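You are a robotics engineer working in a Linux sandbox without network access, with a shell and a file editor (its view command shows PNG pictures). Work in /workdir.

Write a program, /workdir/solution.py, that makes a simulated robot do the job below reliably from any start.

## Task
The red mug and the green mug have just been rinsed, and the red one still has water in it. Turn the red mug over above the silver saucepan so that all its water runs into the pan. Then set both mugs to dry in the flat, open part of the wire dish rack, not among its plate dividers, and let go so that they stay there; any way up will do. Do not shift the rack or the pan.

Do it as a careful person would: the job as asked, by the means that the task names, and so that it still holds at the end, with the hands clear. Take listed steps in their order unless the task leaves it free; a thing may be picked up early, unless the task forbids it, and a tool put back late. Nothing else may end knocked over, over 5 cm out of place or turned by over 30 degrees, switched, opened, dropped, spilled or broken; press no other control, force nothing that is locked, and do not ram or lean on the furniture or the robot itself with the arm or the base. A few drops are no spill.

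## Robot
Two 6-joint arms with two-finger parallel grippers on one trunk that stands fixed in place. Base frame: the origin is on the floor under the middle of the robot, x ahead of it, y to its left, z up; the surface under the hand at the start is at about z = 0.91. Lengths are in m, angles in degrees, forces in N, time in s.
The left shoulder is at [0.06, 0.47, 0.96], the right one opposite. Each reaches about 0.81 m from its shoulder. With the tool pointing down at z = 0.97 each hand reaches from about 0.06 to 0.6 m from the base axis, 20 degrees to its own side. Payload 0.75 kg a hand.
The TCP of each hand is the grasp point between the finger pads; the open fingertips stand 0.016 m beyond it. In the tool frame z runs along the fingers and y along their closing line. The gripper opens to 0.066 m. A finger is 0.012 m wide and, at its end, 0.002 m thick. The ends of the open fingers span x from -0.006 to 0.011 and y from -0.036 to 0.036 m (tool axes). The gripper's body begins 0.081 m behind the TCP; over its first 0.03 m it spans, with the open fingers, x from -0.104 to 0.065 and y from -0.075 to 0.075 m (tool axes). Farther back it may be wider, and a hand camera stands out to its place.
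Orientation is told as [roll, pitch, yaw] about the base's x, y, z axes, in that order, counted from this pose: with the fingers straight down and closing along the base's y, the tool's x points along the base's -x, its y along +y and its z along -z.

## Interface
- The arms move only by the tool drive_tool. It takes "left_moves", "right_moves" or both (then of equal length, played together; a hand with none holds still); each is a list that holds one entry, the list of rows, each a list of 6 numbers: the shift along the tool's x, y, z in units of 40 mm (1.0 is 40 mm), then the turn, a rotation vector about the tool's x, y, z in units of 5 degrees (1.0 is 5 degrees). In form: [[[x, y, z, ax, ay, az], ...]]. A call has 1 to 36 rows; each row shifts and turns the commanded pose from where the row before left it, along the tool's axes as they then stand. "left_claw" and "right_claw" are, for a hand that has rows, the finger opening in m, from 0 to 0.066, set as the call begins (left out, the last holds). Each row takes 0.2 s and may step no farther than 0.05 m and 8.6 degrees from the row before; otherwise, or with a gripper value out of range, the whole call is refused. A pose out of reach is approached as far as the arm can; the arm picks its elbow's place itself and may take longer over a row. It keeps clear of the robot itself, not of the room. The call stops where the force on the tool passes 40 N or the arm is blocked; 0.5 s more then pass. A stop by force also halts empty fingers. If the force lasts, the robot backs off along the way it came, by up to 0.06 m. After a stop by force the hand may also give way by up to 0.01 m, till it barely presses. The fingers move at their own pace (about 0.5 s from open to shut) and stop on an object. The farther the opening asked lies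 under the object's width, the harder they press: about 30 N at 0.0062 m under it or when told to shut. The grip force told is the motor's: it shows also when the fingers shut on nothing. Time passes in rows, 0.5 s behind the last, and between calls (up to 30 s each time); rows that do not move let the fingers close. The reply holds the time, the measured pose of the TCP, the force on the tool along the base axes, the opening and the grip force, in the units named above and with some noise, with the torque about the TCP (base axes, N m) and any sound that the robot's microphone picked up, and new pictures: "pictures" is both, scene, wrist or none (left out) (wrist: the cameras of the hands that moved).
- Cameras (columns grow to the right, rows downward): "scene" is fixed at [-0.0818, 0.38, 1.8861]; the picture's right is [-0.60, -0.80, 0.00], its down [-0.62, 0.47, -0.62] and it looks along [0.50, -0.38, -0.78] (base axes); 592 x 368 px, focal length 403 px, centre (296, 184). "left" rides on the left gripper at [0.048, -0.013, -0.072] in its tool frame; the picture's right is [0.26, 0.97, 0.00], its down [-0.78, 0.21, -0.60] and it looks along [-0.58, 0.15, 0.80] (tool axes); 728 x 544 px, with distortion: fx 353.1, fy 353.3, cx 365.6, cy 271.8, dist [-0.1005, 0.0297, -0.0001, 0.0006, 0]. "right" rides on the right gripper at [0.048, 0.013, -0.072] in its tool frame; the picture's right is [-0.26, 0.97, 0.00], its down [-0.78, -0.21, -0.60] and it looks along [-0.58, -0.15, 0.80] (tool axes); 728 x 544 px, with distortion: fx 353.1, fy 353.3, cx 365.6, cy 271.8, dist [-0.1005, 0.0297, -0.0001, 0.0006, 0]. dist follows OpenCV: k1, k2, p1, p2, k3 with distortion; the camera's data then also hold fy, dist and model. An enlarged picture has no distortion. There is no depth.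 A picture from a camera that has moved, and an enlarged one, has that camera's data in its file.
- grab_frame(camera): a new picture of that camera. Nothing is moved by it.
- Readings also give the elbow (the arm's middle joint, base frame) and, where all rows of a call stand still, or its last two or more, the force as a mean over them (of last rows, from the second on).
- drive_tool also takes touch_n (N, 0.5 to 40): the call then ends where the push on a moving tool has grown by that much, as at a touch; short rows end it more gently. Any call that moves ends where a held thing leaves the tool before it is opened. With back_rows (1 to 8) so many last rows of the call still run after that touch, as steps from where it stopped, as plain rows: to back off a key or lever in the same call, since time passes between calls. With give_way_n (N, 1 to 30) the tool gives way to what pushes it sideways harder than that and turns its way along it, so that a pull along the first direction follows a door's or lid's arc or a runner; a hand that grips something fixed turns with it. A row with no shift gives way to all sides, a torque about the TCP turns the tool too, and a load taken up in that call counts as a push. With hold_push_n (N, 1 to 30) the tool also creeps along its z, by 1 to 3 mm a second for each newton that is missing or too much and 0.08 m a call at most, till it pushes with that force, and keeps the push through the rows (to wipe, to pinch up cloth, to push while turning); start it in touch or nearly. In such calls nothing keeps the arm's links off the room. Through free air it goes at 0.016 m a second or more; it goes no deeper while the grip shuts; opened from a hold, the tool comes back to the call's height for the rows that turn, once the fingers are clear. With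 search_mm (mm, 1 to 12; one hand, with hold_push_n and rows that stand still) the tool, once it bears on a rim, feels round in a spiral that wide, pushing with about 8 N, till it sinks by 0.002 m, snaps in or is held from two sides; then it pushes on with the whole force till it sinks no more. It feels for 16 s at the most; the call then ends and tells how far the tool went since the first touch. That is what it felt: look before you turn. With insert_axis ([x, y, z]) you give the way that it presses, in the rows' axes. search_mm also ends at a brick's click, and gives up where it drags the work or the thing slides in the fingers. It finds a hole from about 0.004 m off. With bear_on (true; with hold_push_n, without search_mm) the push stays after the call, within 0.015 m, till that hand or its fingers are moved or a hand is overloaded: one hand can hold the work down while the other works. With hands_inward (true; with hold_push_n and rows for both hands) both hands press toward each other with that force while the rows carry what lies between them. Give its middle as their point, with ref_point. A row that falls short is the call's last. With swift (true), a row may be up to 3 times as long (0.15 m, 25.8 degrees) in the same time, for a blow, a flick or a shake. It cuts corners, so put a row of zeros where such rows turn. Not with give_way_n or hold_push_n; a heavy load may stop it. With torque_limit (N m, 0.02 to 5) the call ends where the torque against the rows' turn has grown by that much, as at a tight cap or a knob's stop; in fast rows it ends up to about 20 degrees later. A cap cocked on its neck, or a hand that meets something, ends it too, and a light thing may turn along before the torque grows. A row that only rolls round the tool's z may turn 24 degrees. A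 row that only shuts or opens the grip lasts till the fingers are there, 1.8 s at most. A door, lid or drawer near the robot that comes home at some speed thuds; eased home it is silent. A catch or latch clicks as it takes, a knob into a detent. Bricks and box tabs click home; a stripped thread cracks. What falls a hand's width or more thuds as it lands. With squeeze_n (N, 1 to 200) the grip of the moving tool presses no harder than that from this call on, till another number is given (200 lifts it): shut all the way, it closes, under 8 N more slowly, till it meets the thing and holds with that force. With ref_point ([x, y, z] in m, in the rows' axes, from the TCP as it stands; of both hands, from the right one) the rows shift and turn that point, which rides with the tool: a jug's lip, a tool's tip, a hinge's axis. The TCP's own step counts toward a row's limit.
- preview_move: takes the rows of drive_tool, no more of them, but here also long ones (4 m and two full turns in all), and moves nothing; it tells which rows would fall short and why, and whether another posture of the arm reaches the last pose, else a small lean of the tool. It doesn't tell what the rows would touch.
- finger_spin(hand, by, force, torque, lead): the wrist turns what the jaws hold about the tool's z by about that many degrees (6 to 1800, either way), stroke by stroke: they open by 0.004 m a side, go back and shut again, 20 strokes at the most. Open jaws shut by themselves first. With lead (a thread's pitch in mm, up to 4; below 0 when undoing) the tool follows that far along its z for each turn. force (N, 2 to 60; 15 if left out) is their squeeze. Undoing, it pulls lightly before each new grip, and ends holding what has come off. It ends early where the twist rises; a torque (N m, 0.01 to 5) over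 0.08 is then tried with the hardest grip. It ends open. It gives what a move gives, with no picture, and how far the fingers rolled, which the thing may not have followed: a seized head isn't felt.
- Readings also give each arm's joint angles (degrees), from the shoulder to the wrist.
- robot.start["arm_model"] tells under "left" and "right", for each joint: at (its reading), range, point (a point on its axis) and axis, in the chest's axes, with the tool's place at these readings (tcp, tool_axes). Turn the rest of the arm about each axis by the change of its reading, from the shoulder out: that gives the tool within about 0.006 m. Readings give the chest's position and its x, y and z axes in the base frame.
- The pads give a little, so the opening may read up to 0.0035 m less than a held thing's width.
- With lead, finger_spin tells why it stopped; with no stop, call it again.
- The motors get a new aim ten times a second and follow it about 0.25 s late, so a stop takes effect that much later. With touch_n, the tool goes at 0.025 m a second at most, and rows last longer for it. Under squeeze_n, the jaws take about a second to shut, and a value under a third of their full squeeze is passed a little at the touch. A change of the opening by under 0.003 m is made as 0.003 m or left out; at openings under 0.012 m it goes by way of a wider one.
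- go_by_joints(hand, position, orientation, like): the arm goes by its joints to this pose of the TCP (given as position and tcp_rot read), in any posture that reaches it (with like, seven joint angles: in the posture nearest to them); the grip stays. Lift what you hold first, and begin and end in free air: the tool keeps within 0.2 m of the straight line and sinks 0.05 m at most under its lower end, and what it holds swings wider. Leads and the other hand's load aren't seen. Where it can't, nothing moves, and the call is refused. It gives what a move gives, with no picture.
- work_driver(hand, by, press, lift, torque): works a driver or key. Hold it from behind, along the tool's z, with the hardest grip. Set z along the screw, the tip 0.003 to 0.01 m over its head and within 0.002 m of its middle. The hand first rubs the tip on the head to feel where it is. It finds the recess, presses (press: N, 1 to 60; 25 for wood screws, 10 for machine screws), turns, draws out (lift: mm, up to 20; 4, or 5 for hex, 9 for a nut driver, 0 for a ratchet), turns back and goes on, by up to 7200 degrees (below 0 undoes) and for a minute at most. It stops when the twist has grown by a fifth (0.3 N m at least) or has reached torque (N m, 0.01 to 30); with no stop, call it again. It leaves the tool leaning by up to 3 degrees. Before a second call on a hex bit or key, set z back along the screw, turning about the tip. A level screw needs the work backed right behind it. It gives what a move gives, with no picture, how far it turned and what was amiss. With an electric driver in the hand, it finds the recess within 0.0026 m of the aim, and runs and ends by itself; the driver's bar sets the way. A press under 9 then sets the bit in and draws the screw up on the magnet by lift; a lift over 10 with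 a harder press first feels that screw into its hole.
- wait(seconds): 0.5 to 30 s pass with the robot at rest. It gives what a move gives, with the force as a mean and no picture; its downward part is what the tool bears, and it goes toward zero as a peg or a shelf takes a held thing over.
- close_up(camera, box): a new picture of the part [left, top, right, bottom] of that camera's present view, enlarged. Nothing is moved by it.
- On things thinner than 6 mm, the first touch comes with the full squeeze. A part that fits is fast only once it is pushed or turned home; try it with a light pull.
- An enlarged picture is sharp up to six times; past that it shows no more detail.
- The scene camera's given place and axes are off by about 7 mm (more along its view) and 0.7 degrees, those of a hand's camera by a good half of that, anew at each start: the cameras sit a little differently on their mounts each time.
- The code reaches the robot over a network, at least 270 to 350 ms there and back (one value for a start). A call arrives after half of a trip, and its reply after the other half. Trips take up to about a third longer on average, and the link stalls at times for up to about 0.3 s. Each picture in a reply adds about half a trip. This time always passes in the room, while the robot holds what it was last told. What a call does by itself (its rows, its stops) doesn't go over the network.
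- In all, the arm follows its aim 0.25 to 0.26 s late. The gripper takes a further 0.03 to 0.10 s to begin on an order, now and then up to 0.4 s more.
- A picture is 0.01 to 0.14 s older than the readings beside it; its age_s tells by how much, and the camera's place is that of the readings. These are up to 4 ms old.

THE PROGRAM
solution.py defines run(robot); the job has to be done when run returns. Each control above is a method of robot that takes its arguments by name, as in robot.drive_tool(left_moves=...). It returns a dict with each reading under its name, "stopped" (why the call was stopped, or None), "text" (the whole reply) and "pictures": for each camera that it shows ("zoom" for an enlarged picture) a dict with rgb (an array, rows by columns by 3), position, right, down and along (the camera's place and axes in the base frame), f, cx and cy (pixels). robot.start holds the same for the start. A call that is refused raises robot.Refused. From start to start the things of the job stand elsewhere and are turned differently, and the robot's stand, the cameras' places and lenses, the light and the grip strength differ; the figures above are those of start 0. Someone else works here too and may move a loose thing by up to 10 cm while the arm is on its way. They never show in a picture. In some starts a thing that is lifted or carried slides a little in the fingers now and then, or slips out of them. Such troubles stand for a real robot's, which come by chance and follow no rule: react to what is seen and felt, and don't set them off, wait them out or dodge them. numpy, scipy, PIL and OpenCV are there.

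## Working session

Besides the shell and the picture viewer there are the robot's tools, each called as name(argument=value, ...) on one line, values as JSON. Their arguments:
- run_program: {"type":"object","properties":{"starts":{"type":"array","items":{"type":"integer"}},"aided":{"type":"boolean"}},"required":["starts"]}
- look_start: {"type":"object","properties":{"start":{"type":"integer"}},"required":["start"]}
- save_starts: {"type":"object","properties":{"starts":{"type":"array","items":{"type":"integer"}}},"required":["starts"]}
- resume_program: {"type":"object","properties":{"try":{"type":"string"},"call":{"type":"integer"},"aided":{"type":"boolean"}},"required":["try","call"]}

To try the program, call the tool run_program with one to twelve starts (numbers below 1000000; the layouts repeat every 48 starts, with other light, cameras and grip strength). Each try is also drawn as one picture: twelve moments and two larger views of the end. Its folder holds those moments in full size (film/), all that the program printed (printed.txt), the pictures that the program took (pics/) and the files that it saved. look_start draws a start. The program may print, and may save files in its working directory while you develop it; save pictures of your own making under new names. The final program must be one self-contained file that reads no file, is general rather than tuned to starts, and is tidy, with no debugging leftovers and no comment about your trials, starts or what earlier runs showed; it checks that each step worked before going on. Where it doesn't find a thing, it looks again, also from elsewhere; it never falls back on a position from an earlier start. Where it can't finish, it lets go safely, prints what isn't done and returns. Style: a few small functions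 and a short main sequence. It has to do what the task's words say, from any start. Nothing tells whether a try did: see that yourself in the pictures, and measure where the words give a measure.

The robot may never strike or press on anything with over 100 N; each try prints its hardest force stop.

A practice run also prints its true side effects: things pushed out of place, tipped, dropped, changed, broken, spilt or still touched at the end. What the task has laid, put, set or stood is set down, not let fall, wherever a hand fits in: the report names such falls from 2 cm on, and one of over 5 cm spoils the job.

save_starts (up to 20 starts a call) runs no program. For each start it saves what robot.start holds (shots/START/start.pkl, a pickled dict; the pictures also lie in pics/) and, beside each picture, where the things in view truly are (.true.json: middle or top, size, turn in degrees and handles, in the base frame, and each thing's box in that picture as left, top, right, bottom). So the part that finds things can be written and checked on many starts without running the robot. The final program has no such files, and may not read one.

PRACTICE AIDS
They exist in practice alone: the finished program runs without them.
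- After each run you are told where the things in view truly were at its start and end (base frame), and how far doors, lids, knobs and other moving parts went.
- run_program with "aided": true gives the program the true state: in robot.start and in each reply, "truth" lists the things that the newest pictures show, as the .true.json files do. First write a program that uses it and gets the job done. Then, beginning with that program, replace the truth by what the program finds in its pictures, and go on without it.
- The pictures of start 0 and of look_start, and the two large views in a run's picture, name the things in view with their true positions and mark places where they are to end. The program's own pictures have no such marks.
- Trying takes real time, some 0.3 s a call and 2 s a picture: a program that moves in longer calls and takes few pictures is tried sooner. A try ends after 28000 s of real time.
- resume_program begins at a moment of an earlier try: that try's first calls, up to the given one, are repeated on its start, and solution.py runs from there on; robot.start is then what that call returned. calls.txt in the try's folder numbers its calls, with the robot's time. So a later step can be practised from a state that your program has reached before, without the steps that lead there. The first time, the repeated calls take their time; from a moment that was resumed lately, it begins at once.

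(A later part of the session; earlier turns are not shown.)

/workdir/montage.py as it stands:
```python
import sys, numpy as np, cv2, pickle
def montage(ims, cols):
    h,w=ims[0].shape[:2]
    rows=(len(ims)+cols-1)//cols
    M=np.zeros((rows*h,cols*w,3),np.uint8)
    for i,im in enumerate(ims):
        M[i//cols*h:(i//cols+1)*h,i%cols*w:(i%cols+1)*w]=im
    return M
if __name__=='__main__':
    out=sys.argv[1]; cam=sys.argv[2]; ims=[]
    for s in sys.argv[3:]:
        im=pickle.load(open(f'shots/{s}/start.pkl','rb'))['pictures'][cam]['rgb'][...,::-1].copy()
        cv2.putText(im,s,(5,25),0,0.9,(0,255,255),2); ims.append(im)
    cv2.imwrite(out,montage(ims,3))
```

```bash
cd /workdir; grep -l "left the tool\|not in the fingers" runs/*/out.txt runs/*/printed.txt 2>/dev/null; ls runs; for s in 46 38; do echo "=== $s"; grep -v "locate" runs/018_start$s/out.txt | cut -c1-200; done
```

```text
runs/010_start14/out.txt
runs/012_start26/out.txt
runs/018_start10/out.txt
runs/018_start14/out.txt
runs/009_start14/printed.txt
004_start0
005_start11
006_start10
006_start14
006_start17
006_start18
006_start19
006_start2
006_start27
006_start31
006_start4
006_start46
006_start6
006_start9
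007_start12
008_start12
009_start0
009_start14
009_start18
009_start2
009_start27
009_start35
009_start4
009_start40
009_start44
009_start45
009_start8
009_start9
010_start14
011_start14
012_start12
012_start16
012_start26
012_start29
012_start6
013_start40
014_start40
017_start0
017_start1
017_start10
017_start45
018_start10
018_start12
018_start14
018_start22
018_start31
018_start38
018_start39
018_start40
018_start43
018_start46
018_start47
018_start9
=== 46
[13 34] align left [-7.  6. -5.] m=(1012, 1146) rack=0.7
[18 61] align right [ -2.  -1. -12.] m=(912, 1155) rack=0.52
[24 88] plan [1.7 2.4 1.5 2.1 2.9 2.7 2.  2.  9.3] [-24.13  -0.93  35.     0.   112.5    4.91 150.    55.38   0.15] 1.59
[24 88] == pick_up right
[27 98]   confirm [-6.   3.5  0. ] (0.435 -0.062 0.910 h-156 t3) m=(62, 136)
[30 101]   confirm [-1.5 -2.  -1.6] (0.435 -0.064 0.909 h-155 t4) m=(54, 136)
[32 103]   confirm [-2.5 -1.3 -1.7] (0.434 -0.066 0.907 h-155 t4) m=(62, 161)
[37 114]   grasp slid 8.0 tip(lean 35 t 10.5 r -36.0 z 76.1) tip(lean 35 t 6.1 r -38.4 z 78.8) w 0.0055 (0.433 -0.066 1.050 h-163 t4) T(0.439 -0.077 1.054 h-167 t0) tilt2 m=(51, 172)
[37 114] plan [1.6 2.3 1.7 2.1] [112.04  10.66 146.3   47.42   0.15] 1.22
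[43 122]   grasp slid 5.3 tip(lean 35 t 6.1 r -38.4 z 78.8) tip(lean 33 t 4.9 r -38.1 z 76.7) w 0.0055 (0.609 -0.332 1.066 h159 t2) T(0.608 -0.338 1.067 h156 t0) tilt3 m=(71, 174)
[43 122] == pour right
[46 138] STOP stopped in row 7 (right hand): the force on the tool passed its limit at 40 N (the readings are from after the stop); the commanded pose is now the measured one []
[47 141] STOP stopped in row 8 (right hand): the force on the tool passed its limit at 40 N (the readings are from after the stop); the commanded pose is now the measured one []
[48 142] STOP stopped in row 5 (right hand): the force on the tool passed its limit at 40 N (the readings are from after the stop); the commanded pose is now the measured one []
[49 145] STOP stopped in row 10 (right hand): the force on the tool passed its limit at 40 N (the readings are from after the stop); the commanded pose is now the measured one []
[50 147] STOP stopped in row 3 (right hand): the force on the tool passed its limit at 40 N (the readings are from after the stop); the commanded pose is now the measured one []
[51 149] STOP stopped in row 3 (right hand): the force on the tool passed its limit at 40 N (the readings are from after the stop); the commanded pose is now the measured one []
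[51 149] Setback: stopped in row 3 (right hand): the force on the tool passed its limit at 40 N (the readings are from after the stop); the commanded pose is now the measured one
[51 149] plan [1.6 2.4 1.6 1.6] [111.62   8.31 150.    60.     0.14] 1.23
[52 154] STOP stopped in row 14 (right hand): the force on the tool passed its limit at 40 N (the readings are from after the stop); the commanded pose is now the measured one []
[59 158]   grasp slid 3.9 tip(lean 33 t 4.9 r -38.1 z 76.7) tip(lean 32 t 5.0 r -38.0 z 74.4) w 0.0053 (0.615 -0.330 1.068 h156 t2) T(0.614 -0.336 1.069 h151 t0) tilt3 m=(69, 174)
[59 158] == pour right
[66 187]   grasp slid 5.4 tip(lean 32 t 5.0 r -38.0 z 74.4) tip(lean 32 t 3.8 r -36.7 z 79.5) w 0.0053 (0.735 -0.273 1.299 h-150 t144) T(0.717 -0.266 1.235 h-152 t0) tilt143 m=(68, 175)
[69 196] plan [-0.1 -0.4  0.2  2.8] [ 0.15 -0.02  8.2   0.04 12.   19.65] 1.31
[69 196] plan [10.1  7.6  1.9  2.7] [ -0.02   0.02 -18.72   0.09   0.     0.  ] 0.11
[70 201] STOP stopped in row 7 (right hand): the force on the tool passed its limit at 40 N (the readings are from after the stop); the commanded pose is now the measured one []
[71 203] STOP stopped in row 5 (right hand): the force on the tool passed its limit at 40 N (the readings are from after the stop); the commanded pose is now the measured one []
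[72 204] STOP stopped in row 3 (right hand): the force on the tool passed its limit at 40 N (the readings are from after the stop); the commanded pose is now the measured one []
[72 204] Setback: stopped in row 3 (right hand): the force on the tool passed its limit at 40 N (the readings are from after the stop); the commanded pose is now the measured one
[72 204] plan [-0.1 -0.4  0.1  2.5] [ 0.15 -0.02  8.74  0.   12.   29.  ] 1.31
[72 204] plan [10.1  7.6  1.9  2.7] [ -0.02   0.02 -18.7    0.09   0.     0.  ] 0.11
[73 210] STOP stopped in row 10 (right hand): the force on the tool passed its limit at 40 N (the readings are from after the stop); the commanded pose is now the measured one []
[74 212] STOP stopped in row 4 (right hand): the force on the tool passed its limit at 40 N (the readings are from after the stop); the commanded pose is now the measured one []
[75 213] STOP stopped in row 3 (right hand): the force on the tool passed its limit at 40 N (the readings are from after the stop); the commanded pose is now the measured one []
[75 213] Setback: stopped in row 3 (right hand): the force on the tool passed its limit at 40 N (the readings are from after the stop); the commanded pose is now the measured one
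[75 213] plan [-0.1 -0.4  0.1  2.7] [ 0.15 -0.02  8.12  0.03 12.   25.69] 1.32
[75 213] plan [10.2  7.6  1.9  2.7] [ -0.02   0.02 -18.68   0.08   0.     0.  ] 0.11
[82 221]   grasp slid 6.4 tip(lean 32 t 3.8 r -36.7 z 79.5) tip(lean 29 t 5.0 r -37.3 z 75.3) w 0.0051 (0.353 -0.003 1.068 h-146 t4) T(0.357 -0.014 1.071 h-152 t0) tilt2 m=(58, 176)
[82 221] == put_down right
[90 239]   lowered [ 0.7  0.5 -0.3] [3.6 1.1 7.9] [12.4, 17.7, 17.7] (0.396 0.070 0.910 h-148 t1)
[98 265] plan [ 1.6  1.4  1.7  2.8  2.5  2.6  7.8  3.4 12.6] [62.32 -0.66 27.7   0.01 -0.12 -0.    8.34  0.02  2.7  14.56] 0.87
[98 265] == pick_up left
[100 275]   confirm [ 2.7  8.  11.9] (0.379 0.271 0.922 h89 t6) m=(118, 211)
[103 279]   confirm [-1.2 -3.1 -1. ] (0.379 0.268 0.921 h90 t6) m=(104, 184)
[105 281]   confirm [-0.5 -3.1 -0.5] (0.378 0.266 0.921 h90 t7) m=(82, 191)
[110 292]   grasp slid 2.8 tip(lean 28 t 8.3 r -36.0 z 74.2) tip(lean 29 t 7.3 r -36.8 z 72.4) w 0.0051 (0.370 0.269 1.051 h88 t7) T(0.372 0.250 1.041 h87 t0) tilt2 m=(80, 198)
[110 292] plan [1.7 1.1 1.6 2.7] [-0.12 -0.01  7.34  0.    0.   15.87] 0.56
[118 302]   grasp slid 1.6 tip(lean 29 t 7.3 r -36.8 z 72.4) tip(lean 29 t 7.4 r -36.1 z 72.6) w 0.0048 (0.630 0.234 1.071 h46 t15) T(0.627 0.228 1.071 h45 t0) tilt17 m=(76, 196)
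[118 302] == put_down left
[126 320]   lowered [ 0.3 -1.7 -0.8] [ 1.7 -5.2  3.9] [21.7, -10.9, 16.2] (0.631 0.231 0.933 h45 t2)
[135 347] plan [ 1.4  0.9  1.3  2.7  2.9  2.7  8.5  4.4 14.7] [-23.51   0.04  34.99   0.01   0.01  -0.01  29.22   0.     5.33  19.07] 1.33
[135 347] == pick_up left
[138 356]   confirm [  1.6  -2.1 -25.3] (0.396 0.064 0.885 h-151 t1) m=(45, 112)
[141 360]   confirm [-3.3 -4.   7.2] (0.395 0.060 0.892 h-158 t2) m=(49, 164)
[143 362]   confirm [-0.3 -0.5  5.7] (0.395 0.060 0.898 h-158 t3) m=(43, 171)
[148 373]   grasp slid 11.0 tip(lean 35 t 10.5 r 36.0 z 76.1) tip(lean 31 t 8.0 r 36.4 z 69.9) w 0.0053 (0.386 0.062 1.057 h-157 t3) T(0.390 0.050 1.065 h-133 t0) tilt4 m=(60, 162)
[148 373] plan [1.4 0.8 1.6 2.8] [ 0.02 -0.   28.4   0.01  9.37 22.61] 1.12
[154 381]   grasp slid 2.5 tip(lean 31 t 8.0 r 36.4 z 69.9) tip(lean 30 t 7.5 r 36.2 z 68.8) w 0.0053 (0.623 0.100 1.077 h-89 t23) T(0.615 0.102 1.084 h-65 t0) tilt23 m=(54, 163)
[154 381] == put_down left
[162 399]   lowered [ 0.5  0.7 -3.7] [ 0.5 -3.7  3.8] [19.8, -15.0, 17.8] (0.634 0.094 0.938 h-87 t11)
[171 415] END cpu 72
=== 38
[13 34] align left [-13.  -4.  -0.] m=(979, 1152) rack=0.64
[18 60] align right [-3. -3. -3.] m=(954, 1155) rack=0.58
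[24 89] plan [2.4 2.6 1.6 2.5 1.4 2.7 2.5 6.9 9.6] [ 10.54   0.39  35.     0.1  -86.47 -16.93 126.5   52.44   0.06] 1.42
[24 89] == pick_up right
[26 97]   confirm [ 3.5 -5.6  1.1] (0.487 0.024 0.911 h-113 t4) m=(61, 180)
[31 103]   confirm [-1.9  4.1 -1.8] (0.487 0.027 0.910 h-113 t5) m=(65, 187)
[34 107]   confirm [-2.1  3.  -0.2] (0.485 0.030 0.909 h-113 t5) m=(47, 187)
[41 121]   grasp slid 6.4 tip(lean 35 t 10.5 r 36.0 z 76.1) tip(lean 31 t 11.4 r 33.9 z 73.0) w 0.006 (0.425 -0.036 1.053 h-117 t5) T(0.424 -0.031 1.050 h-112 t0) tilt1 m=(42, 194)
[41 121] plan [1.8 2.6 1.5 2.5] [-89.51 -16.43 130.49  51.48   0.07] 1.03
[47 127]   grasp slid 2.7 tip(lean 31 t 11.4 r 33.9 z 73.0) tip(lean 31 t 11.5 r 33.7 z 71.7) w 0.006 (0.552 -0.224 1.067 h-114 t2) T(0.559 -0.220 1.069 h-109 t0) tilt5 m=(49, 194)
[47 127] == pour right
[54 156]   grasp slid 6.8 tip(lean 31 t 11.5 r 33.7 z 71.7) tip(lean 29 t 8.4 r 32.5 z 71.8) w 0.0057 (0.636 -0.214 1.283 h-147 t141) T(0.649 -0.265 1.227 h-149 t0) tilt149 m=(62, 196)
[57 165] plan [ 0.   0.  -3.   2.9] [ 0.15 -0.01 -6.23  0.02 11.97 19.82] 1.37
[57 165] plan [9.6 6.9 0.1 2.6] [-0.11  0.02 12.08  0.12  0.    0.  ] 0.21
[63 173]   grasp slid 6.0 tip(lean 29 t 8.4 r 32.5 z 71.8) tip(lean 30 t 12.1 r 33.1 z 71.6) w 0.0057 (0.383 -0.061 1.063 h-114 t3) T(0.390 -0.056 1.065 h-106 t0) tilt8 m=(52, 195)
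[63 173] == put_down right
[73 194]   lowered [-4.9  4.3 -4.3] [-2.1  3.9  7.9] [12.0, 18.5, 18.9] (0.461 0.041 0.906 h-110 t2)
[81 219] plan [ 1.6  1.   1.5  2.7  3.4  2.6  1.8  6.6 11.8] [-59.34  -0.42  33.56   0.04  -0.14  -0.    -4.94   0.     0.11  14.63] 0.78
[81 219] == pick_up left
[84 229]   confirm [-3.  -3.1 -0.9] (0.460 0.253 0.909 h-111 t2) m=(100, 188)
[89 235]   confirm [ 0.2 -0.7  0.6] (0.461 0.253 0.910 h-113 t2) m=(84, 182)
[91 237]   confirm [ 0.3 -0.4  0.5] (0.461 0.252 0.910 h-113 t3) m=(74, 187)
[96 248]   grasp slid 1.7 tip(lean 34 t 10.1 r -36.0 z 75.7) tip(lean 34 t 9.7 r -36.8 z 75.1) w 0.0063 (0.425 0.269 1.044 h-114 t1) T(0.438 0.275 1.045 h-115 t0) tilt2 m=(63, 192)
[96 248] plan [1.5 1.  1.7 2.7] [-0.14 -0.   -2.17  0.    0.   13.89] 0.42
[104 259]   grasp slid 1.0 tip(lean 34 t 9.7 r -36.8 z 75.1) tip(lean 34 t 9.7 r -37.2 z 75.9) w 0.0063 (0.676 0.292 1.068 h-47 t13) T(0.675 0.298 1.071 h-48 t0) tilt12 m=(55, 192)
[104 259] == put_down left
[113 278]   lowered [-0.6 -1.4 -2.8] [-0.4 -2.8  6.3] [23.4, -9.3, 17.7] (0.679 0.291 0.931 h-46 t2)
[122 307] plan [ 1.6  1.   1.6  2.8  3.   2.7  8.6  6.7 12.1] [20.27  0.76 34.06  0.04 -0.01 -0.   24.52  0.02  9.29 18.62] 1.32
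[122 307] == pick_up left
[125 316]   confirm [-0.7  3.7 -0.3] (0.459 0.043 0.910 h-101 t0) m=(72, 144)
[128 320]   confirm [ 0.5 -1.4 -1. ] (0.460 0.042 0.909 h-99 t0) m=(67, 147)
[131 323]   confirm [ 0.2 -1.2 -0.9] (0.460 0.041 0.908 h-99 t0) m=(68, 168)
[137 335]   grasp slid 4.8 tip(lean 34 t 10.2 r 36.0 z 75.9) tip(lean 33 t 10.0 r 34.0 z 72.2) w 0.0057 (0.438 0.066 1.032 h-100 t3) T(0.449 0.065 1.033 h-104 t0) tilt3 m=(51, 174)
[137 335] plan [1.7 0.8 1.4 2.7] [-0.01 -0.   23.74  0.    9.64 22.62] 0.97
[141 344] STOP stopped in row 2 (left hand): the force on the tool passed its limit at 40 N (the readings are from after the stop); the commanded pose is now the measured one []
[146 345]   grasp slid 2.5 tip(lean 33 t 10.0 r 34.0 z 72.2) tip(lean 35 t 9.7 r 34.7 z 72.1) w 0.0057 (0.680 0.159 1.078 h-76 t21) T(0.675 0.171 1.084 h-83 t0) tilt23 m=(56, 174)
[146 345] == put_down left
[154 363]   lowered [ 1.1 -0.2 -2.4] [ 4.7 -0.1  3.3] [12.8, -4.4, 6.6] (0.682 0.159 0.939 h-76 t10)
[163 380] END cpu 62
```

View /workdir/runs/018_start14/film.png

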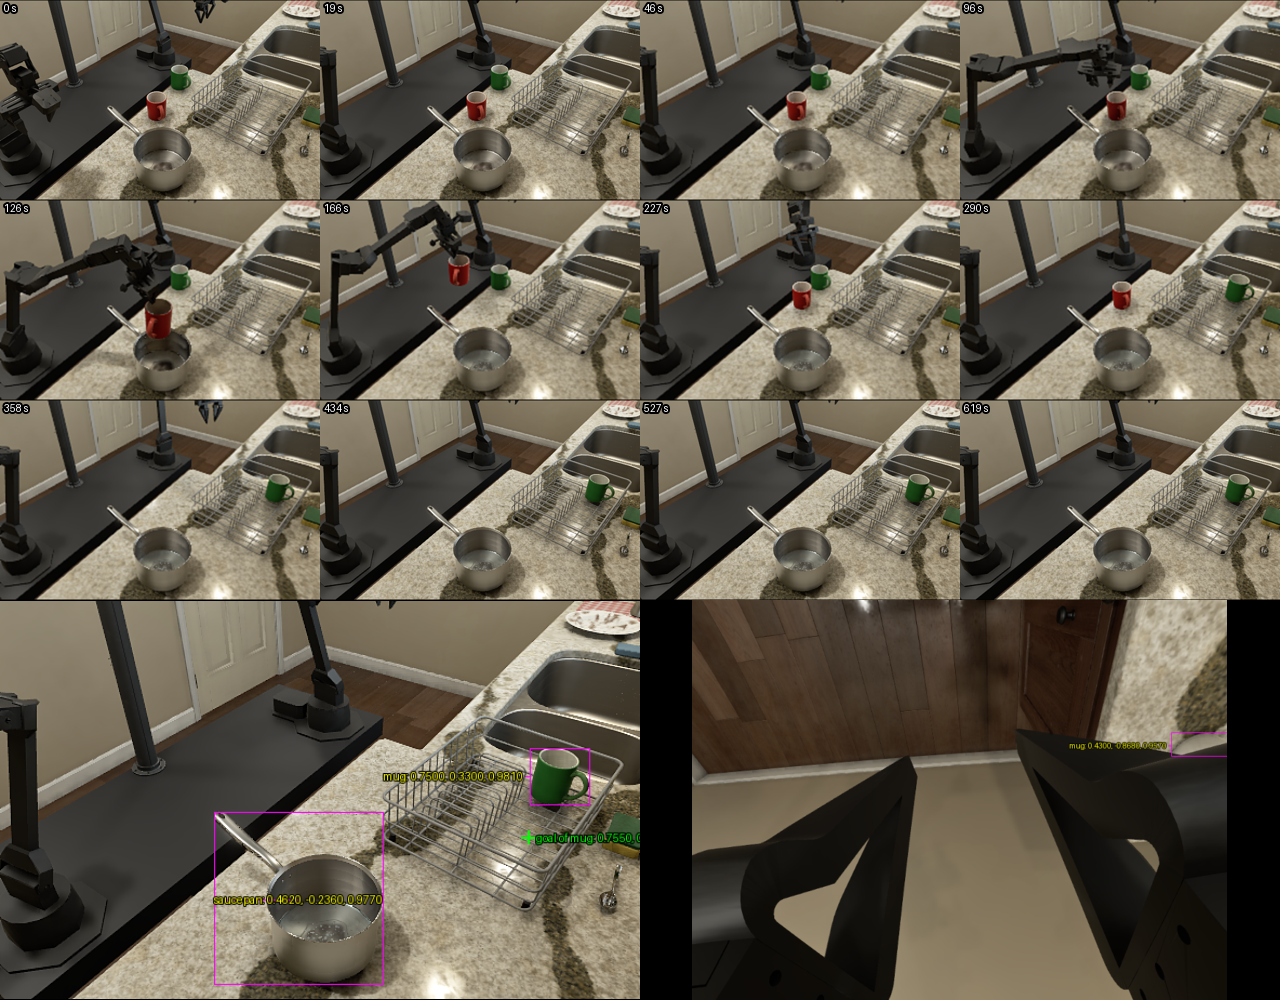

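```bash
cd /workdir; for r in 009_start14 010_start14 011_start14; do echo "=== $r"; ls runs/$r; (cat runs/$r/out.txt 2>/dev/null || cat runs/$r/printed.txt) | cut -c1-200 | head -60; done; cat dev/l_calls.py; cat dev/lib.py
```

```text
=== 009_start14
calls.txt
film
film.png
log.pkl
pics
printed.txt
solution.py
inspect red 0.70 97 214 [ 0.363 -0.031] -38.0 0.32
plan [ 2.1  2.5  1.5  2.5  2.2  2.6  4.3  4.4 12.5] [ 60.69   0.93  24.14   0.03 -70.29 -20.25 109.74  45.63   0.  ]
  stage 0 74 197 [-1.  -3.9  3.   0.3 -0.9] [ 0.365 -0.032  0.913] 0.9
  stage 1 81 198 [ 0.8  0.3 -0.6  0.7 -0.1] [ 0.365 -0.031  0.912] 1.4
  at [ 0.6  0.2  2.6 -0.3 -0.1 -0.1]
  hand open 56 202 [ 2.  -0.1  2.3  1.1 -0.2] w 0.042 lag [ 0.6  0.2  2.6 -0.3 -0.1 -0.1] [-0.  -0.2 -0.4  1.  -0.  -0.2] [([0.381, -0.042, 0.957], -36.0, 0)]
  hand shut 60 205 [-1.2 -1.8  2.7  1.  -0.9] w 0.0059 lag [ 0.7 -0.4  2.3 -0.3 -0.2 -0.1] [-0.  -0.2 -0.4  1.  -0.  -0.2] [([0.379, -0.039, 0.958], -32.0, 1)]
SOUND 73.4 ['heard: thud, thud']
STOP right stopped in row 9 (right hand): the held thing left the tool; the commanded pose is now the measured one []
  hand up 3 199 [-1.  -1.9  0.  -0.1 -0.2] w 0.0 lag [-0.  0. -0.  0. -0.  0.] [0. 0. 0. 0. 0. 0.] []
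pour [2.2 2.5 1.5 2.5] [-73.79 -24.9  112.22  42.55   0.  ]
  hand tilt 52 0 199 [ 0.  0.  0. -0. -0.] w 0.0 lag [  2.5  14.3 -11.8   0.1  -0.9  -2. ] [ 0.2 -0.8 -1.9 -0.4  0.4  0.4] []
  hand tilt 68 0 199 [-0.  0.  0. -0.  0.] w 0.0 lag [ 5.8 15.3 -8.8 -0.  -0.2 -1.9] [ 0.2 -0.8 -1.9 -0.4  0.4  0.4] []
  hand tilt 102 0 199 [ 0.  0.  0. -0.  0.] w 0.0 lag [12.6 10.5  0.8  0.4  0.6 -2. ] [ 0.2 -0.8 -1.9 -0.4  0.4  0.4] []
  hand tilt 145 0 198 [-0.  0.  0.  0. -0.] w 0.0 lag [16.6  0.9  7.3  1.6  1.2 -1.7] [ 0.2 -0.8 -1.9 -0.4  0.4  0.4] []
  hand back 0 199 [ 0. -0.  0.  0. -0.] w 0.0 lag [-0.5 -2.4 -2.1 -0.3 -0.2  0.8] [ 0.2 -0.8 -1.9 -0.4  0.4  0.4] []
put [ 0.8  0.5 -5.9  2.9] [-0.11  0.02  2.19  0.   12.   22.62]
put [2.6 3.5 2.4 2.7] [-0.03  0.01 23.47  0.02  0.   12.77]
  hand hover 0 199 [ 0.  0. -0. -0.  0.] w 0.0 lag [-1.1  0.8 -1.2 -0.2 -0.4  0.2] [-0.4  0.4  1.1  0.6 -0.5 -0.3] []
   down -0.015 [ 1.7 -0.9 11. ] [-0.8 -0.2  3.9] [-12.3, -26.4, -9.3]
   down -0.009 [2.5 0.4 9.1] [0.  1.2 8. ] [3.5, 6.0, 7.4]
   down -0.003 [ 2.7  0.6 -0.6] [0.9 1.3 2.4] [5.2, 11.3, 6.9]
   down 0.003 [ 2.5  0.3 -4.1] [ 1.3  0.8 -0.1] [6.9, 13.3, 7.1]
   down 0.009 [ 2.1  0.4 -4.3] [ 1.5  0.6 -2.3] [-6.9, -16.1, -6.2]
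   down 0.015 [ 0.9  0.9 -4.4] [ 0.9  0.9 -4.4] [3.5, 6.9, 2.0]
   down 0.021 [ 1.4  1.4 -9.6] [ 1.4  1.4 -3.6] [8.0, 16.9, 6.7]
   down 0.027 [  1.4   1.2 -16.2] [ 1.4  1.2 -4.2] [7.7, 17.1, 5.3]
   down 0.033 [  1.4   1.1 -22.9] [ 1.4  1.1 -4.9] [8.4, 18.3, 6.3]
   down 0.039 [  1.4   1.5 -27.7] [ 1.4  1.5 -3.7] [8.1, 18.0, 5.0]
   down 0.045 [  0.9   1.  -34.2] [ 0.9  1.  -4.2] [8.3, 17.0, 5.4]
   down 0.051 [  0.7   0.7 -40.5] [ 0.7  0.7 -4.5] [8.5, 18.3, 5.5]
   down 0.057 [  0.8   1.1 -45.3] [ 0.8  1.1 -3.3] [7.6, 16.5, 4.4]
  hand down 12 200 [ 6.1  4.3 -0.6  1.3  0.9] w 0.0 lag [ 0.3 -0.8  3.5  0.2  0.7  0.1] [-0.  0.  0.  0. -0. -0.] []
  hand open 12 199 [ 1.5 -4.6 -1.7 -2.1 -5.7] w 0.03 lag [ 0.9 -0.9  4.3  0.2  0.7  0.1] [-0.  0.  0.  0. -0. -0.] []
  placed [0.315 0.094 0.91 ] -65.0
inspect green 0.89 165 213 [0.319 0.2  ] -18.0 0.17
plan [1.8 1.4 1.7 2.7 2.  2.6 6.5 1.8 2. ] [-14.51  -0.91  34.82   0.     0.14   0.02 -10.45   0.     9.07  23.67]
  stage 0 117 183 [-3.1  2.7  1.7 -1.1  2.2] [0.322 0.199 0.912] 2.4
  stage 1 103 182 [ 1.8  1.7  0.2 -0.2 -0.1] [0.325 0.2   0.912] 2.5
  at [ 0.5  1.  -0.9  0.  -0.2 -0.2]
  hand open 77 191 [ 1.3  0.6 -0.7 -0.3 -0.3] w 0.042 lag [ 0.5  1.  -0.9  0.  -0.2 -0.2] [-0.1  0.3  1.3 -0.4 -1.   0.1] [([0.346, 0.198, 0.957], -17.0, 0)]
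  hand shut 80 192 [-2.4 -2.3  1.9 -1.7 -1.9] w 0.0067 lag [ 1.9  1.1  0.2 -0.4 -0.2 -0.3] [-0.1  0.3  1.3 -0.4 -1.   0.1] [([0.343, 0.199, 0.96], -14.0, 3)]
STOP left stopped in row 7 (left hand): the held thing left the tool; the commanded pose is now the measured one []
  hand up 9 138 [-10.9  14.7  -1.9  -6.1   6.9] w 0.0 lag [ 0.  0. -0.  0. -0. -0.] [0. 0. 0. 0. 0. 0.] [([0.328, 0.188, 0.957], -14.0, 0)]
put [1.5 1.3 1.5 2.7] [ 0.14  0.02 -9.38  0.01  7.58 18.51]
  hand hover 11 191 [ 2.  -1.4 -3.5 -0.3 -1.9] w 0.0 lag [-0.  -0.3  1.4  0.5  0.2 -0.1] [0. 0. 0. 0. 0. 0.] []
   down -0.015 [ 0.4 -1.5 13.8] [ 0.4 -1.5 -1.2] [-33.1, 6.2, -10.3]
   down -0.009 [ 1.5 -1.5  4.5] [ 1.5 -1.5 -4.5] [15.8, -3.7, 7.1]
   down -0.003 [ 2.2 -1.5 -9.9] [  2.2  -1.5 -12.9] [23.8, -7.0, 7.6]
   down 0.003 [  2.2  -1.4 -13.1] [  2.2  -1.4 -13.1] [16.1, -4.7, 4.5]
   down 0.009 [  2.2  -1.3 -13.2] [  2.2  -1.3 -13.2] [13.2, -3.6, 2.5]
   down 0.015 [  2.2  -1.3 -13.2] [  2.2  -1.3 -13.2] [11.4, -1.9, 2.5]
   down 0.021 [  2.3  -1.1 -22.2] [  2.3  -1.1 -16.2] [28.1, -6.5, 6.7]
   down 0.027 [  2.5  -1.  -30.7] [  2.5  -1.  -18.7] [30.9, -7.6, 6.2]
   down 0.033 [  2.7  -0.9 -34.7] [  2.7  -0.9 -16.7] [33.5, -8.2, 8.7]
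   down 0.039 [  3.   -0.8 -34.3] [  3.   -0.8 -10.3] [32.0, -6.9, 9.8]
   down 0.045 [  3.5  -0.6 -33.7] [ 3.5 -0.6 -3.7] [30.5, -6.9, 12.2]
   down 0.051 [  3.7  -0.6 -33.3] [ 3.7 -0.6  2.7] [27.3, -6.0, 14.1]
   down 0.057 [  3.7  -0.7 -32.9] [ 3.7 -0.7  9.1] [26.9, -5.8, 15.3]
  hand down 18 192 [ 4.4  0.8  0.9  2.1 -0.9] w 0.0 lag [-8.8  0.8 -4.2  0.2 -1.2 -0.6] [0. 0. 0. 0. 0. 0.] []
=== 010_start14
calls.txt
film
film.png
log.pkl
out.txt
pics
printed.txt
solution.py
inspect red 0.70 99 214 [ 0.363 -0.031] -38.0 0.31
  stage 0 74 194 [-1.5 -4.3  3.7  1.1 -0.9] [ 0.364 -0.031  0.914] 1.4
  stage 1 74 196 [ 0.9  0.5 -1.2  0.5 -0.1] [ 0.364 -0.03   0.913] 1.9
  at [ 0.6  0.9  2.8 -0.3  0.   0. ]
z 0.008 28.6 [-2. -2. -0.] 0.0059 25.9 [([0.375, -0.041, 0.958], -32.0, 2)]
z 0.016 29.6 [-2. -2.  6.] 0.0059 26.7 [([0.375, -0.041, 0.963], -32.0, 3)]
z 0.024 30.7 [-2. -1. 13.] 0.0059 25.5 [([0.375, -0.041, 0.97], -32.0, 3)]
z 0.032 31.7 [-2. -0. 20.] 0.0059 26.5 [([0.375, -0.041, 0.977], -32.0, 3)]
z 0.040 32.7 [-2. -0. 29.] 0.0059 25.7 [([0.375, -0.04, 0.986], -32.0, 3)]
z 0.048 33.8 [-3. -1. 35.] 0.0059 25.9 [([0.374, -0.04, 0.992], -32.0, 3)]
z 0.056 34.8 [-3.  0. 44.] 0.0059 26.0 [([0.375, -0.039, 1.001], -32.0, 3)]
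z 0.064 35.8 [-2.  0. 54.] 0.0059 26.2 [([0.375, -0.039, 1.011], -32.0, 3)]
z 0.072 36.9 [-3.  1. 65.] 0.0059 26.2 [([0.375, -0.038, 1.022], -32.0, 3)]
z 0.080 37.9 [-3.  0. 74.] 0.0059 25.8 [([0.375, -0.038, 1.032], -32.0, 3)]
z 0.088 38.9 [-4. -0. 82.] 0.0059 25.6 [([0.374, -0.039, 1.039], -32.0, 3)]
z 0.096 39.9 [-3.  0. 92.] 0.0059 26.4 [([0.375, -0.039, 1.049], -32.0, 3)]
z 0.104 40.9 [ -4.  -0. 100.] 0.0059 26.4 [([0.374, -0.039, 1.057], -32.0, 3)]
z 0.112 42.0 [ -3.   0. 108.] 0.0059 26.0 [([0.375, -0.039, 1.066], -32.0, 3)]
z 0.120 43.0 [ -3.  -1. 115.] 0.0059 25.5 [([0.375, -0.039, 1.073], -32.0, 3)]
z 0.128 44.0 [ -2.   0. 123.] 0.0059 25.8 [([0.376, -0.039, 1.08], -32.0, 3)]
z 0.136 45.0 [ -3.  -0. 131.] 0.0059 25.9 [([0.375, -0.039, 1.088], -32.0, 3)]
z 0.144 46.0 [ -2.  -0. 139.] 0.0059 26.0 [([0.376, -0.039, 1.097], -32.0, 3)]
z 0.150 47.1 [ -2.   0. 146.] 0.0059 26.1 [([0.376, -0.038, 1.103], -32.0, 3)]
z 0.150 48.1 [ -2.   1. 146.] 0.0059 26.0 [([0.376, -0.038, 1.103], -32.0, 3)]
z 0.150 49.2 [ -2.   1. 146.] 0.0059 25.9 [([0.376, -0.038, 1.103], -32.0, 3)]
z 0.150 50.2 [ -2.   1. 146.] 0.0059 25.9 [([0.376, -0.038, 1.104], -32.0, 3)]
z 0.150 51.2 [ -2.   1. 146.] 0.0059 25.7 [([0.376, -0.038, 1.104], -32.0, 3)]
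z 0.150 52.2 [ -2.   1. 146.] 0.0059 25.8 [([0.376, -0.037, 1.104], -32.0, 3)]
inspect green 0.88 168 213 [0.319 0.2  ] -18.0 0.17
  stage 0 119 187 [-2.  -1.8 -2.3 -0.3 -0.6] [0.322 0.204 0.908] 0.7
  stage 1 77 185 [1.5 0.7 0.9 0.4 0.1] [0.323 0.205 0.909] 0.6
  at [-0.9  0.4 -1.3  0.1 -0.4 -0.4]
z 0.008 98.4 [1. 3. 1.] 0.0063 26.3 [([0.344, 0.199, 0.958], -13.0, 0)]
z 0.016 99.4 [-1.  4.  3.] 0.0061 26.0 [([0.342, 0.2, 0.959], -12.0, 0)]
z 0.024 100.4 [-1.  3.  9.] 0.0061 26.1 [([0.342, 0.2, 0.965], -12.0, 1)]
z 0.032 101.5 [-1.  2. 15.] 0.0061 25.8 [([0.342, 0.199, 0.971], -12.0, 1)]
z 0.040 102.5 [-1.  2. 21.] 0.0061 25.7 [([0.342, 0.198, 0.978], -12.0, 1)]
z 0.048 103.5 [-1.  0. 28.] 0.0061 26.0 [([0.342, 0.198, 0.984], -12.0, 1)]
z 0.056 104.5 [-0. -1. 35.] 0.0061 25.9 [([0.343, 0.196, 0.991], -12.0, 1)]
z 0.064 105.5 [ 0. -1. 45.] 0.0078 0.1 [([0.345, 0.178, 0.968], -14.0, 10)]
STOP left stopped in row 1 (left hand): the held thing left the tool; the commanded pose is now the measured one []
z 0.072 106.8 [ 0. -1. 49.] 0.0 18.0 [([0.341, 0.169, 0.957], -13.0, 0)]
=== 011_start14
calls.txt
film
film.png
log.pkl
out.txt
pics
printed.txt
solution.py
inspect green 0.88 167 214 [0.319 0.2  ] -18.0 0.17
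  stage 0 117 158 [-3.5  1.4  5.2 -0.2  2.5] [0.32  0.198 0.915] 2.6
  stage 1 156 214 [ 1.6  1.1 -0.5  0.5  0.5] [0.321 0.198 0.915] 3.1
  at [ 0.9  0.3  1.  -0.   0.3 -0.2]
LIFT green 0 22.6 [([0.341, 0.195, 0.958], -20.0, 0)] fingers [29. 27.]
LIFT  z 0.030 24.1 21.0 0.0036 26.2 [([0.34, 0.194, 0.98], -20.0, 1)]
LIFT  z 0.060 25.4 50.0 0.0036 25.9 [([0.341, 0.193, 1.008], -20.0, 1)]
LIFT  z 0.090 26.6 81.0 0.0036 26.2 [([0.341, 0.193, 1.04], -20.0, 1)]
LIFT  z 0.120 27.9 117.0 0.0036 26.1 [([0.342, 0.192, 1.075], -20.0, 1)]
LIFT  z 0.150 29.1 145.0 0.0036 25.8 [([0.342, 0.192, 1.104], -20.0, 1)]
LIFT  z 0.150 30.1 146.0 0.0036 26.0 [([0.342, 0.192, 1.104], -20.0, 1)]
LIFT  z 0.020 32.7 9.0 0.0036 26.2 [([0.341, 0.192, 0.968], -20.0, 2)]
LIFT end [([0.381, -0.042, 0.957], 0), ([0.341, 0.193, 0.957], 0)]
inspect green 0.87 166 214 [0.315 0.197] -24.0 0.16
  stage 0 120 169 [-4.7  5.5  3.1  0.1  2.8] [0.315 0.195 0.913] 2.9
  stage 1 110 166 [ 1.8  2.   0.2 -0.1 -0. ] [0.318 0.196 0.913] 2.8
  at [ 0.3  0.6  0.6 -0.1 -0.  -0. ]
LIFT green 30 55.0 [([0.337, 0.19, 0.958], -22.0, 1)] fingers [30. 26.]
LIFT  z 0.030 56.5 11.0 0.0051 26.4 [([0.334, 0.192, 0.97], -23.0, 2)]
LIFT  z 0.060 57.8 37.0 0.0051 26.0 [([0.335, 0.191, 0.996], -23.0, 3)]
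LIFT  z 0.090 59.2 67.0 0.0051 25.7 [([0.337, 0.19, 1.026], -22.0, 3)]
LIFT  z 0.120 60.7 101.0 0.0051 26.4 [([0.339, 0.189, 1.06], -22.0, 3)]
LIFT  z 0.150 62.2 136.0 0.0051 25.7 [([0.338, 0.188, 1.096], -22.0, 2)]
LIFT  z 0.150 63.2 137.0 0.0051 26.3 [([0.338, 0.188, 1.096], -22.0, 2)]
LIFT  z 0.020 65.8 16.0 0.0051 25.9 [([0.336, 0.19, 0.976], -23.0, 1)]
LIFT end [([0.381, -0.042, 0.957], 0), ([0.337, 0.188, 0.957], 0)]
inspect green 0.88 171 213 [0.311 0.193] -26.0 0.15
  stage 0 184 214 [-3.6  1.   5.8 -0.4  2.7] [0.312 0.191 0.916] 2.7
  stage 1 160 214 [ 1.3  1.2 -0.8  0.7  0.6] [0.312 0.191 0.915] 3.3
  at [-0.2  0.6  0.   0.  -0.3 -0.2]
LIFT green 0 88.2 [([0.333, 0.186, 0.958], -25.0, 0)] fingers [31. 26.]
LIFT  z 0.030 89.4 20.0 0.0044 26.0 [([0.33, 0.188, 0.978], -25.0, 1)]
LIFT  z 0.060 90.6 49.0 0.0044 26.3 [([0.331, 0.186, 1.007], -25.0, 2)]
LIFT  z 0.090 92.0 80.0 0.0044 26.3 [([0.332, 0.186, 1.038], -25.0, 1)]
LIFT  z 0.120 93.4 114.0 0.0044 26.4 [([0.331, 0.185, 1.072], -25.0, 1)]
LIFT  z 0.150 94.8 144.0 0.0044 26.2 [([0.331, 0.185, 1.102], -25.0, 1)]
LIFT  z 0.150 95.8 145.0 0.0044 25.9 [([0.331, 0.185, 1.103], -25.0, 1)]
LIFT  z 0.020 98.4 9.0 0.0036 25.9 [([0.332, 0.185, 0.964], -22.0, 3)]
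LIFT end [([0.381, -0.042, 0.957], 0), ([0.33, 0.187, 0.957], 0)]
inspect green 0.81 173 214 [0.304 0.192] -24.0 0.16
  stage 0 120 170 [-4.4  5.3  3.3  0.1  2.8] [0.305 0.19  0.913] 2.8
  stage 1 107 165 [ 1.6  1.7  0.2  0.  -0. ] [0.307 0.191 0.913] 2.8
  at [ 1.4  0.5  1.2 -0.   0.5  0. ]
LIFT green 30 123.3 [([0.325, 0.183, 0.958], -25.0, 2)] fingers [31. 25.]
LIFT  z 0.030 124.7 16.0 0.0049 26.2 [([0.326, 0.183, 0.976], -25.0, 2)]
LIFT  z 0.060 126.1 42.0 0.0049 26.3 [([0.327, 0.182, 1.001], -25.0, 2)]
LIFT  z 0.090 127.5 73.0 0.0049 26.0 [([0.329, 0.182, 1.032], -24.0, 2)]
LIFT  z 0.120 128.7 104.0 0.0049 26.0 [([0.33, 0.182, 1.064], -24.0, 2)]
LIFT  z 0.150 129.9 141.0 0.0049 26.3 [([0.329, 0.183, 1.101], -24.0, 1)]
LIFT  z 0.150 130.9 142.0 0.0049 26.1 [([0.329, 0.183, 1.101], -24.0, 1)]
LIFT  z 0.020 133.6 22.0 0.0049 26.0 [([0.327, 0.182, 0.982], -25.0, 1)]
LIFT end [([0.381, -0.042, 0.957], 0), ([0.328, 0.181, 0.957], 0)]
inspect green 0.89 170 214 [0.301 0.186] -28.0 0.15
  stage 0 148 184 [-3.1  0.5  4.2 -0.2  2.9] [0.302 0.183 0.914] 3.0
  stage 1 130 178 [ 1.5  1.4 -0.   0.3  0. ] [0.303 0.184 0.914] 3.0
  at [ 0.2  0.4  1.   0.1 -0.2 -0.2]
LIFT green 15 155.9 [([0.323, 0.177, 0.958], -26.0, 2)] fingers [31. 25.]
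LIFT  z 0.030 157.2 15.0 0.004 25.9 [([0.321, 0.179, 0.974], -26.0, 2)]
LIFT  z 0.060 158.4 41.0 0.004 26.2 [([0.322, 0.177, 1.001], -26.0, 3)]
LIFT  z 0.090 159.8 72.0 0.004 26.1 [([0.324, 0.176, 1.031], -26.0, 3)]
exec(open('/workdir/dev/lib.py').read())
L=pickle.load(open(sys.argv[1]+'/log.pkl','rb'))
for i,(n,k,r) in enumerate(L):
    kk={a:(len(b[0]) if a.endswith('moves') else b) for a,b in k.items()}
    print(i,n,kk,r.get('t'),list(r.get('pictures',{})),r.get('stopped'))
import glob,sys,pickle,json,time
sys.path.insert(0,'/workdir')
from montage import montage
for _f in sorted(glob.glob('/workdir/src/*.py')): exec(compile(open(_f).read(),_f,'exec'))
np.set_printoptions(suppress=True,linewidth=200,precision=3)
def load(path):
    d=json.load(open(path.replace('.png','.json')))
    d={k:(np.array(v,float) if isinstance(v,list) else v) for k,v in d.items()}
    d['rgb']=cv2.imread(path)[...,::-1].copy(); return d
def canvas(v,k=1): return cv2.resize(v.rgb[...,::-1].astype(np.uint8),None,fx=k,fy=k,interpolation=cv2.INTER_CUBIC)
def dots(im,v,P,col=(0,255,255),k=1,r=1):
    for u in (v.project(P)+0.5)*k-0.5:
        if (np.abs(u)<5000).all(): cv2.circle(im,tuple((u*16).astype(int)),int(16*r),col,-1,cv2.LINE_AA,4)
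def draw_mug(im,v,T,k=1,col=(0,255,255)):
    dots(im,v,apply(T,mug_outline(apply(inv(T),v.eye)[0])[0]),col,k,0.7); dots(im,v,apply(T,HANDLE),(255,255,0),k,1.5)
def true_things(T):
    out={}
    mugs=sorted([o for o in T if o['name']=='mug' and o['centre'][1]>-0.4],key=lambda o:o['centre'][1])
    for c,o in zip((RED,GREEN),mugs): out[c]=upright(*o['centre'][:2],o['yaw'])@shift(-0.019)
    for o in T:
        if o['name']=='saucepan': out[PAN]=upright(*o['centre'][:2],o['yaw'])@shift(-0.0825)
        if o['name']=='dish rack' and 'top' in o: out[RACK]=upright(*o['top'][:2],o['yaw'])@shift(0,0.083)
    return out
def start_truth(s):
    T=[]
    for k in (s,s%48,s%48+48):
        try: T=json.load(open(f'/workdir/shots/{k}/pics/000_scene.true.json'))['things']
        except FileNotFoundError: continue
        t=true_things(T)
        if len(t)==4: return t
    return t
def diff(A,B): return np.round(np.r_[(A[:3,3]-B[:3,3])*1000,wrap(heading(A)-heading(B))]).astype(int)
```

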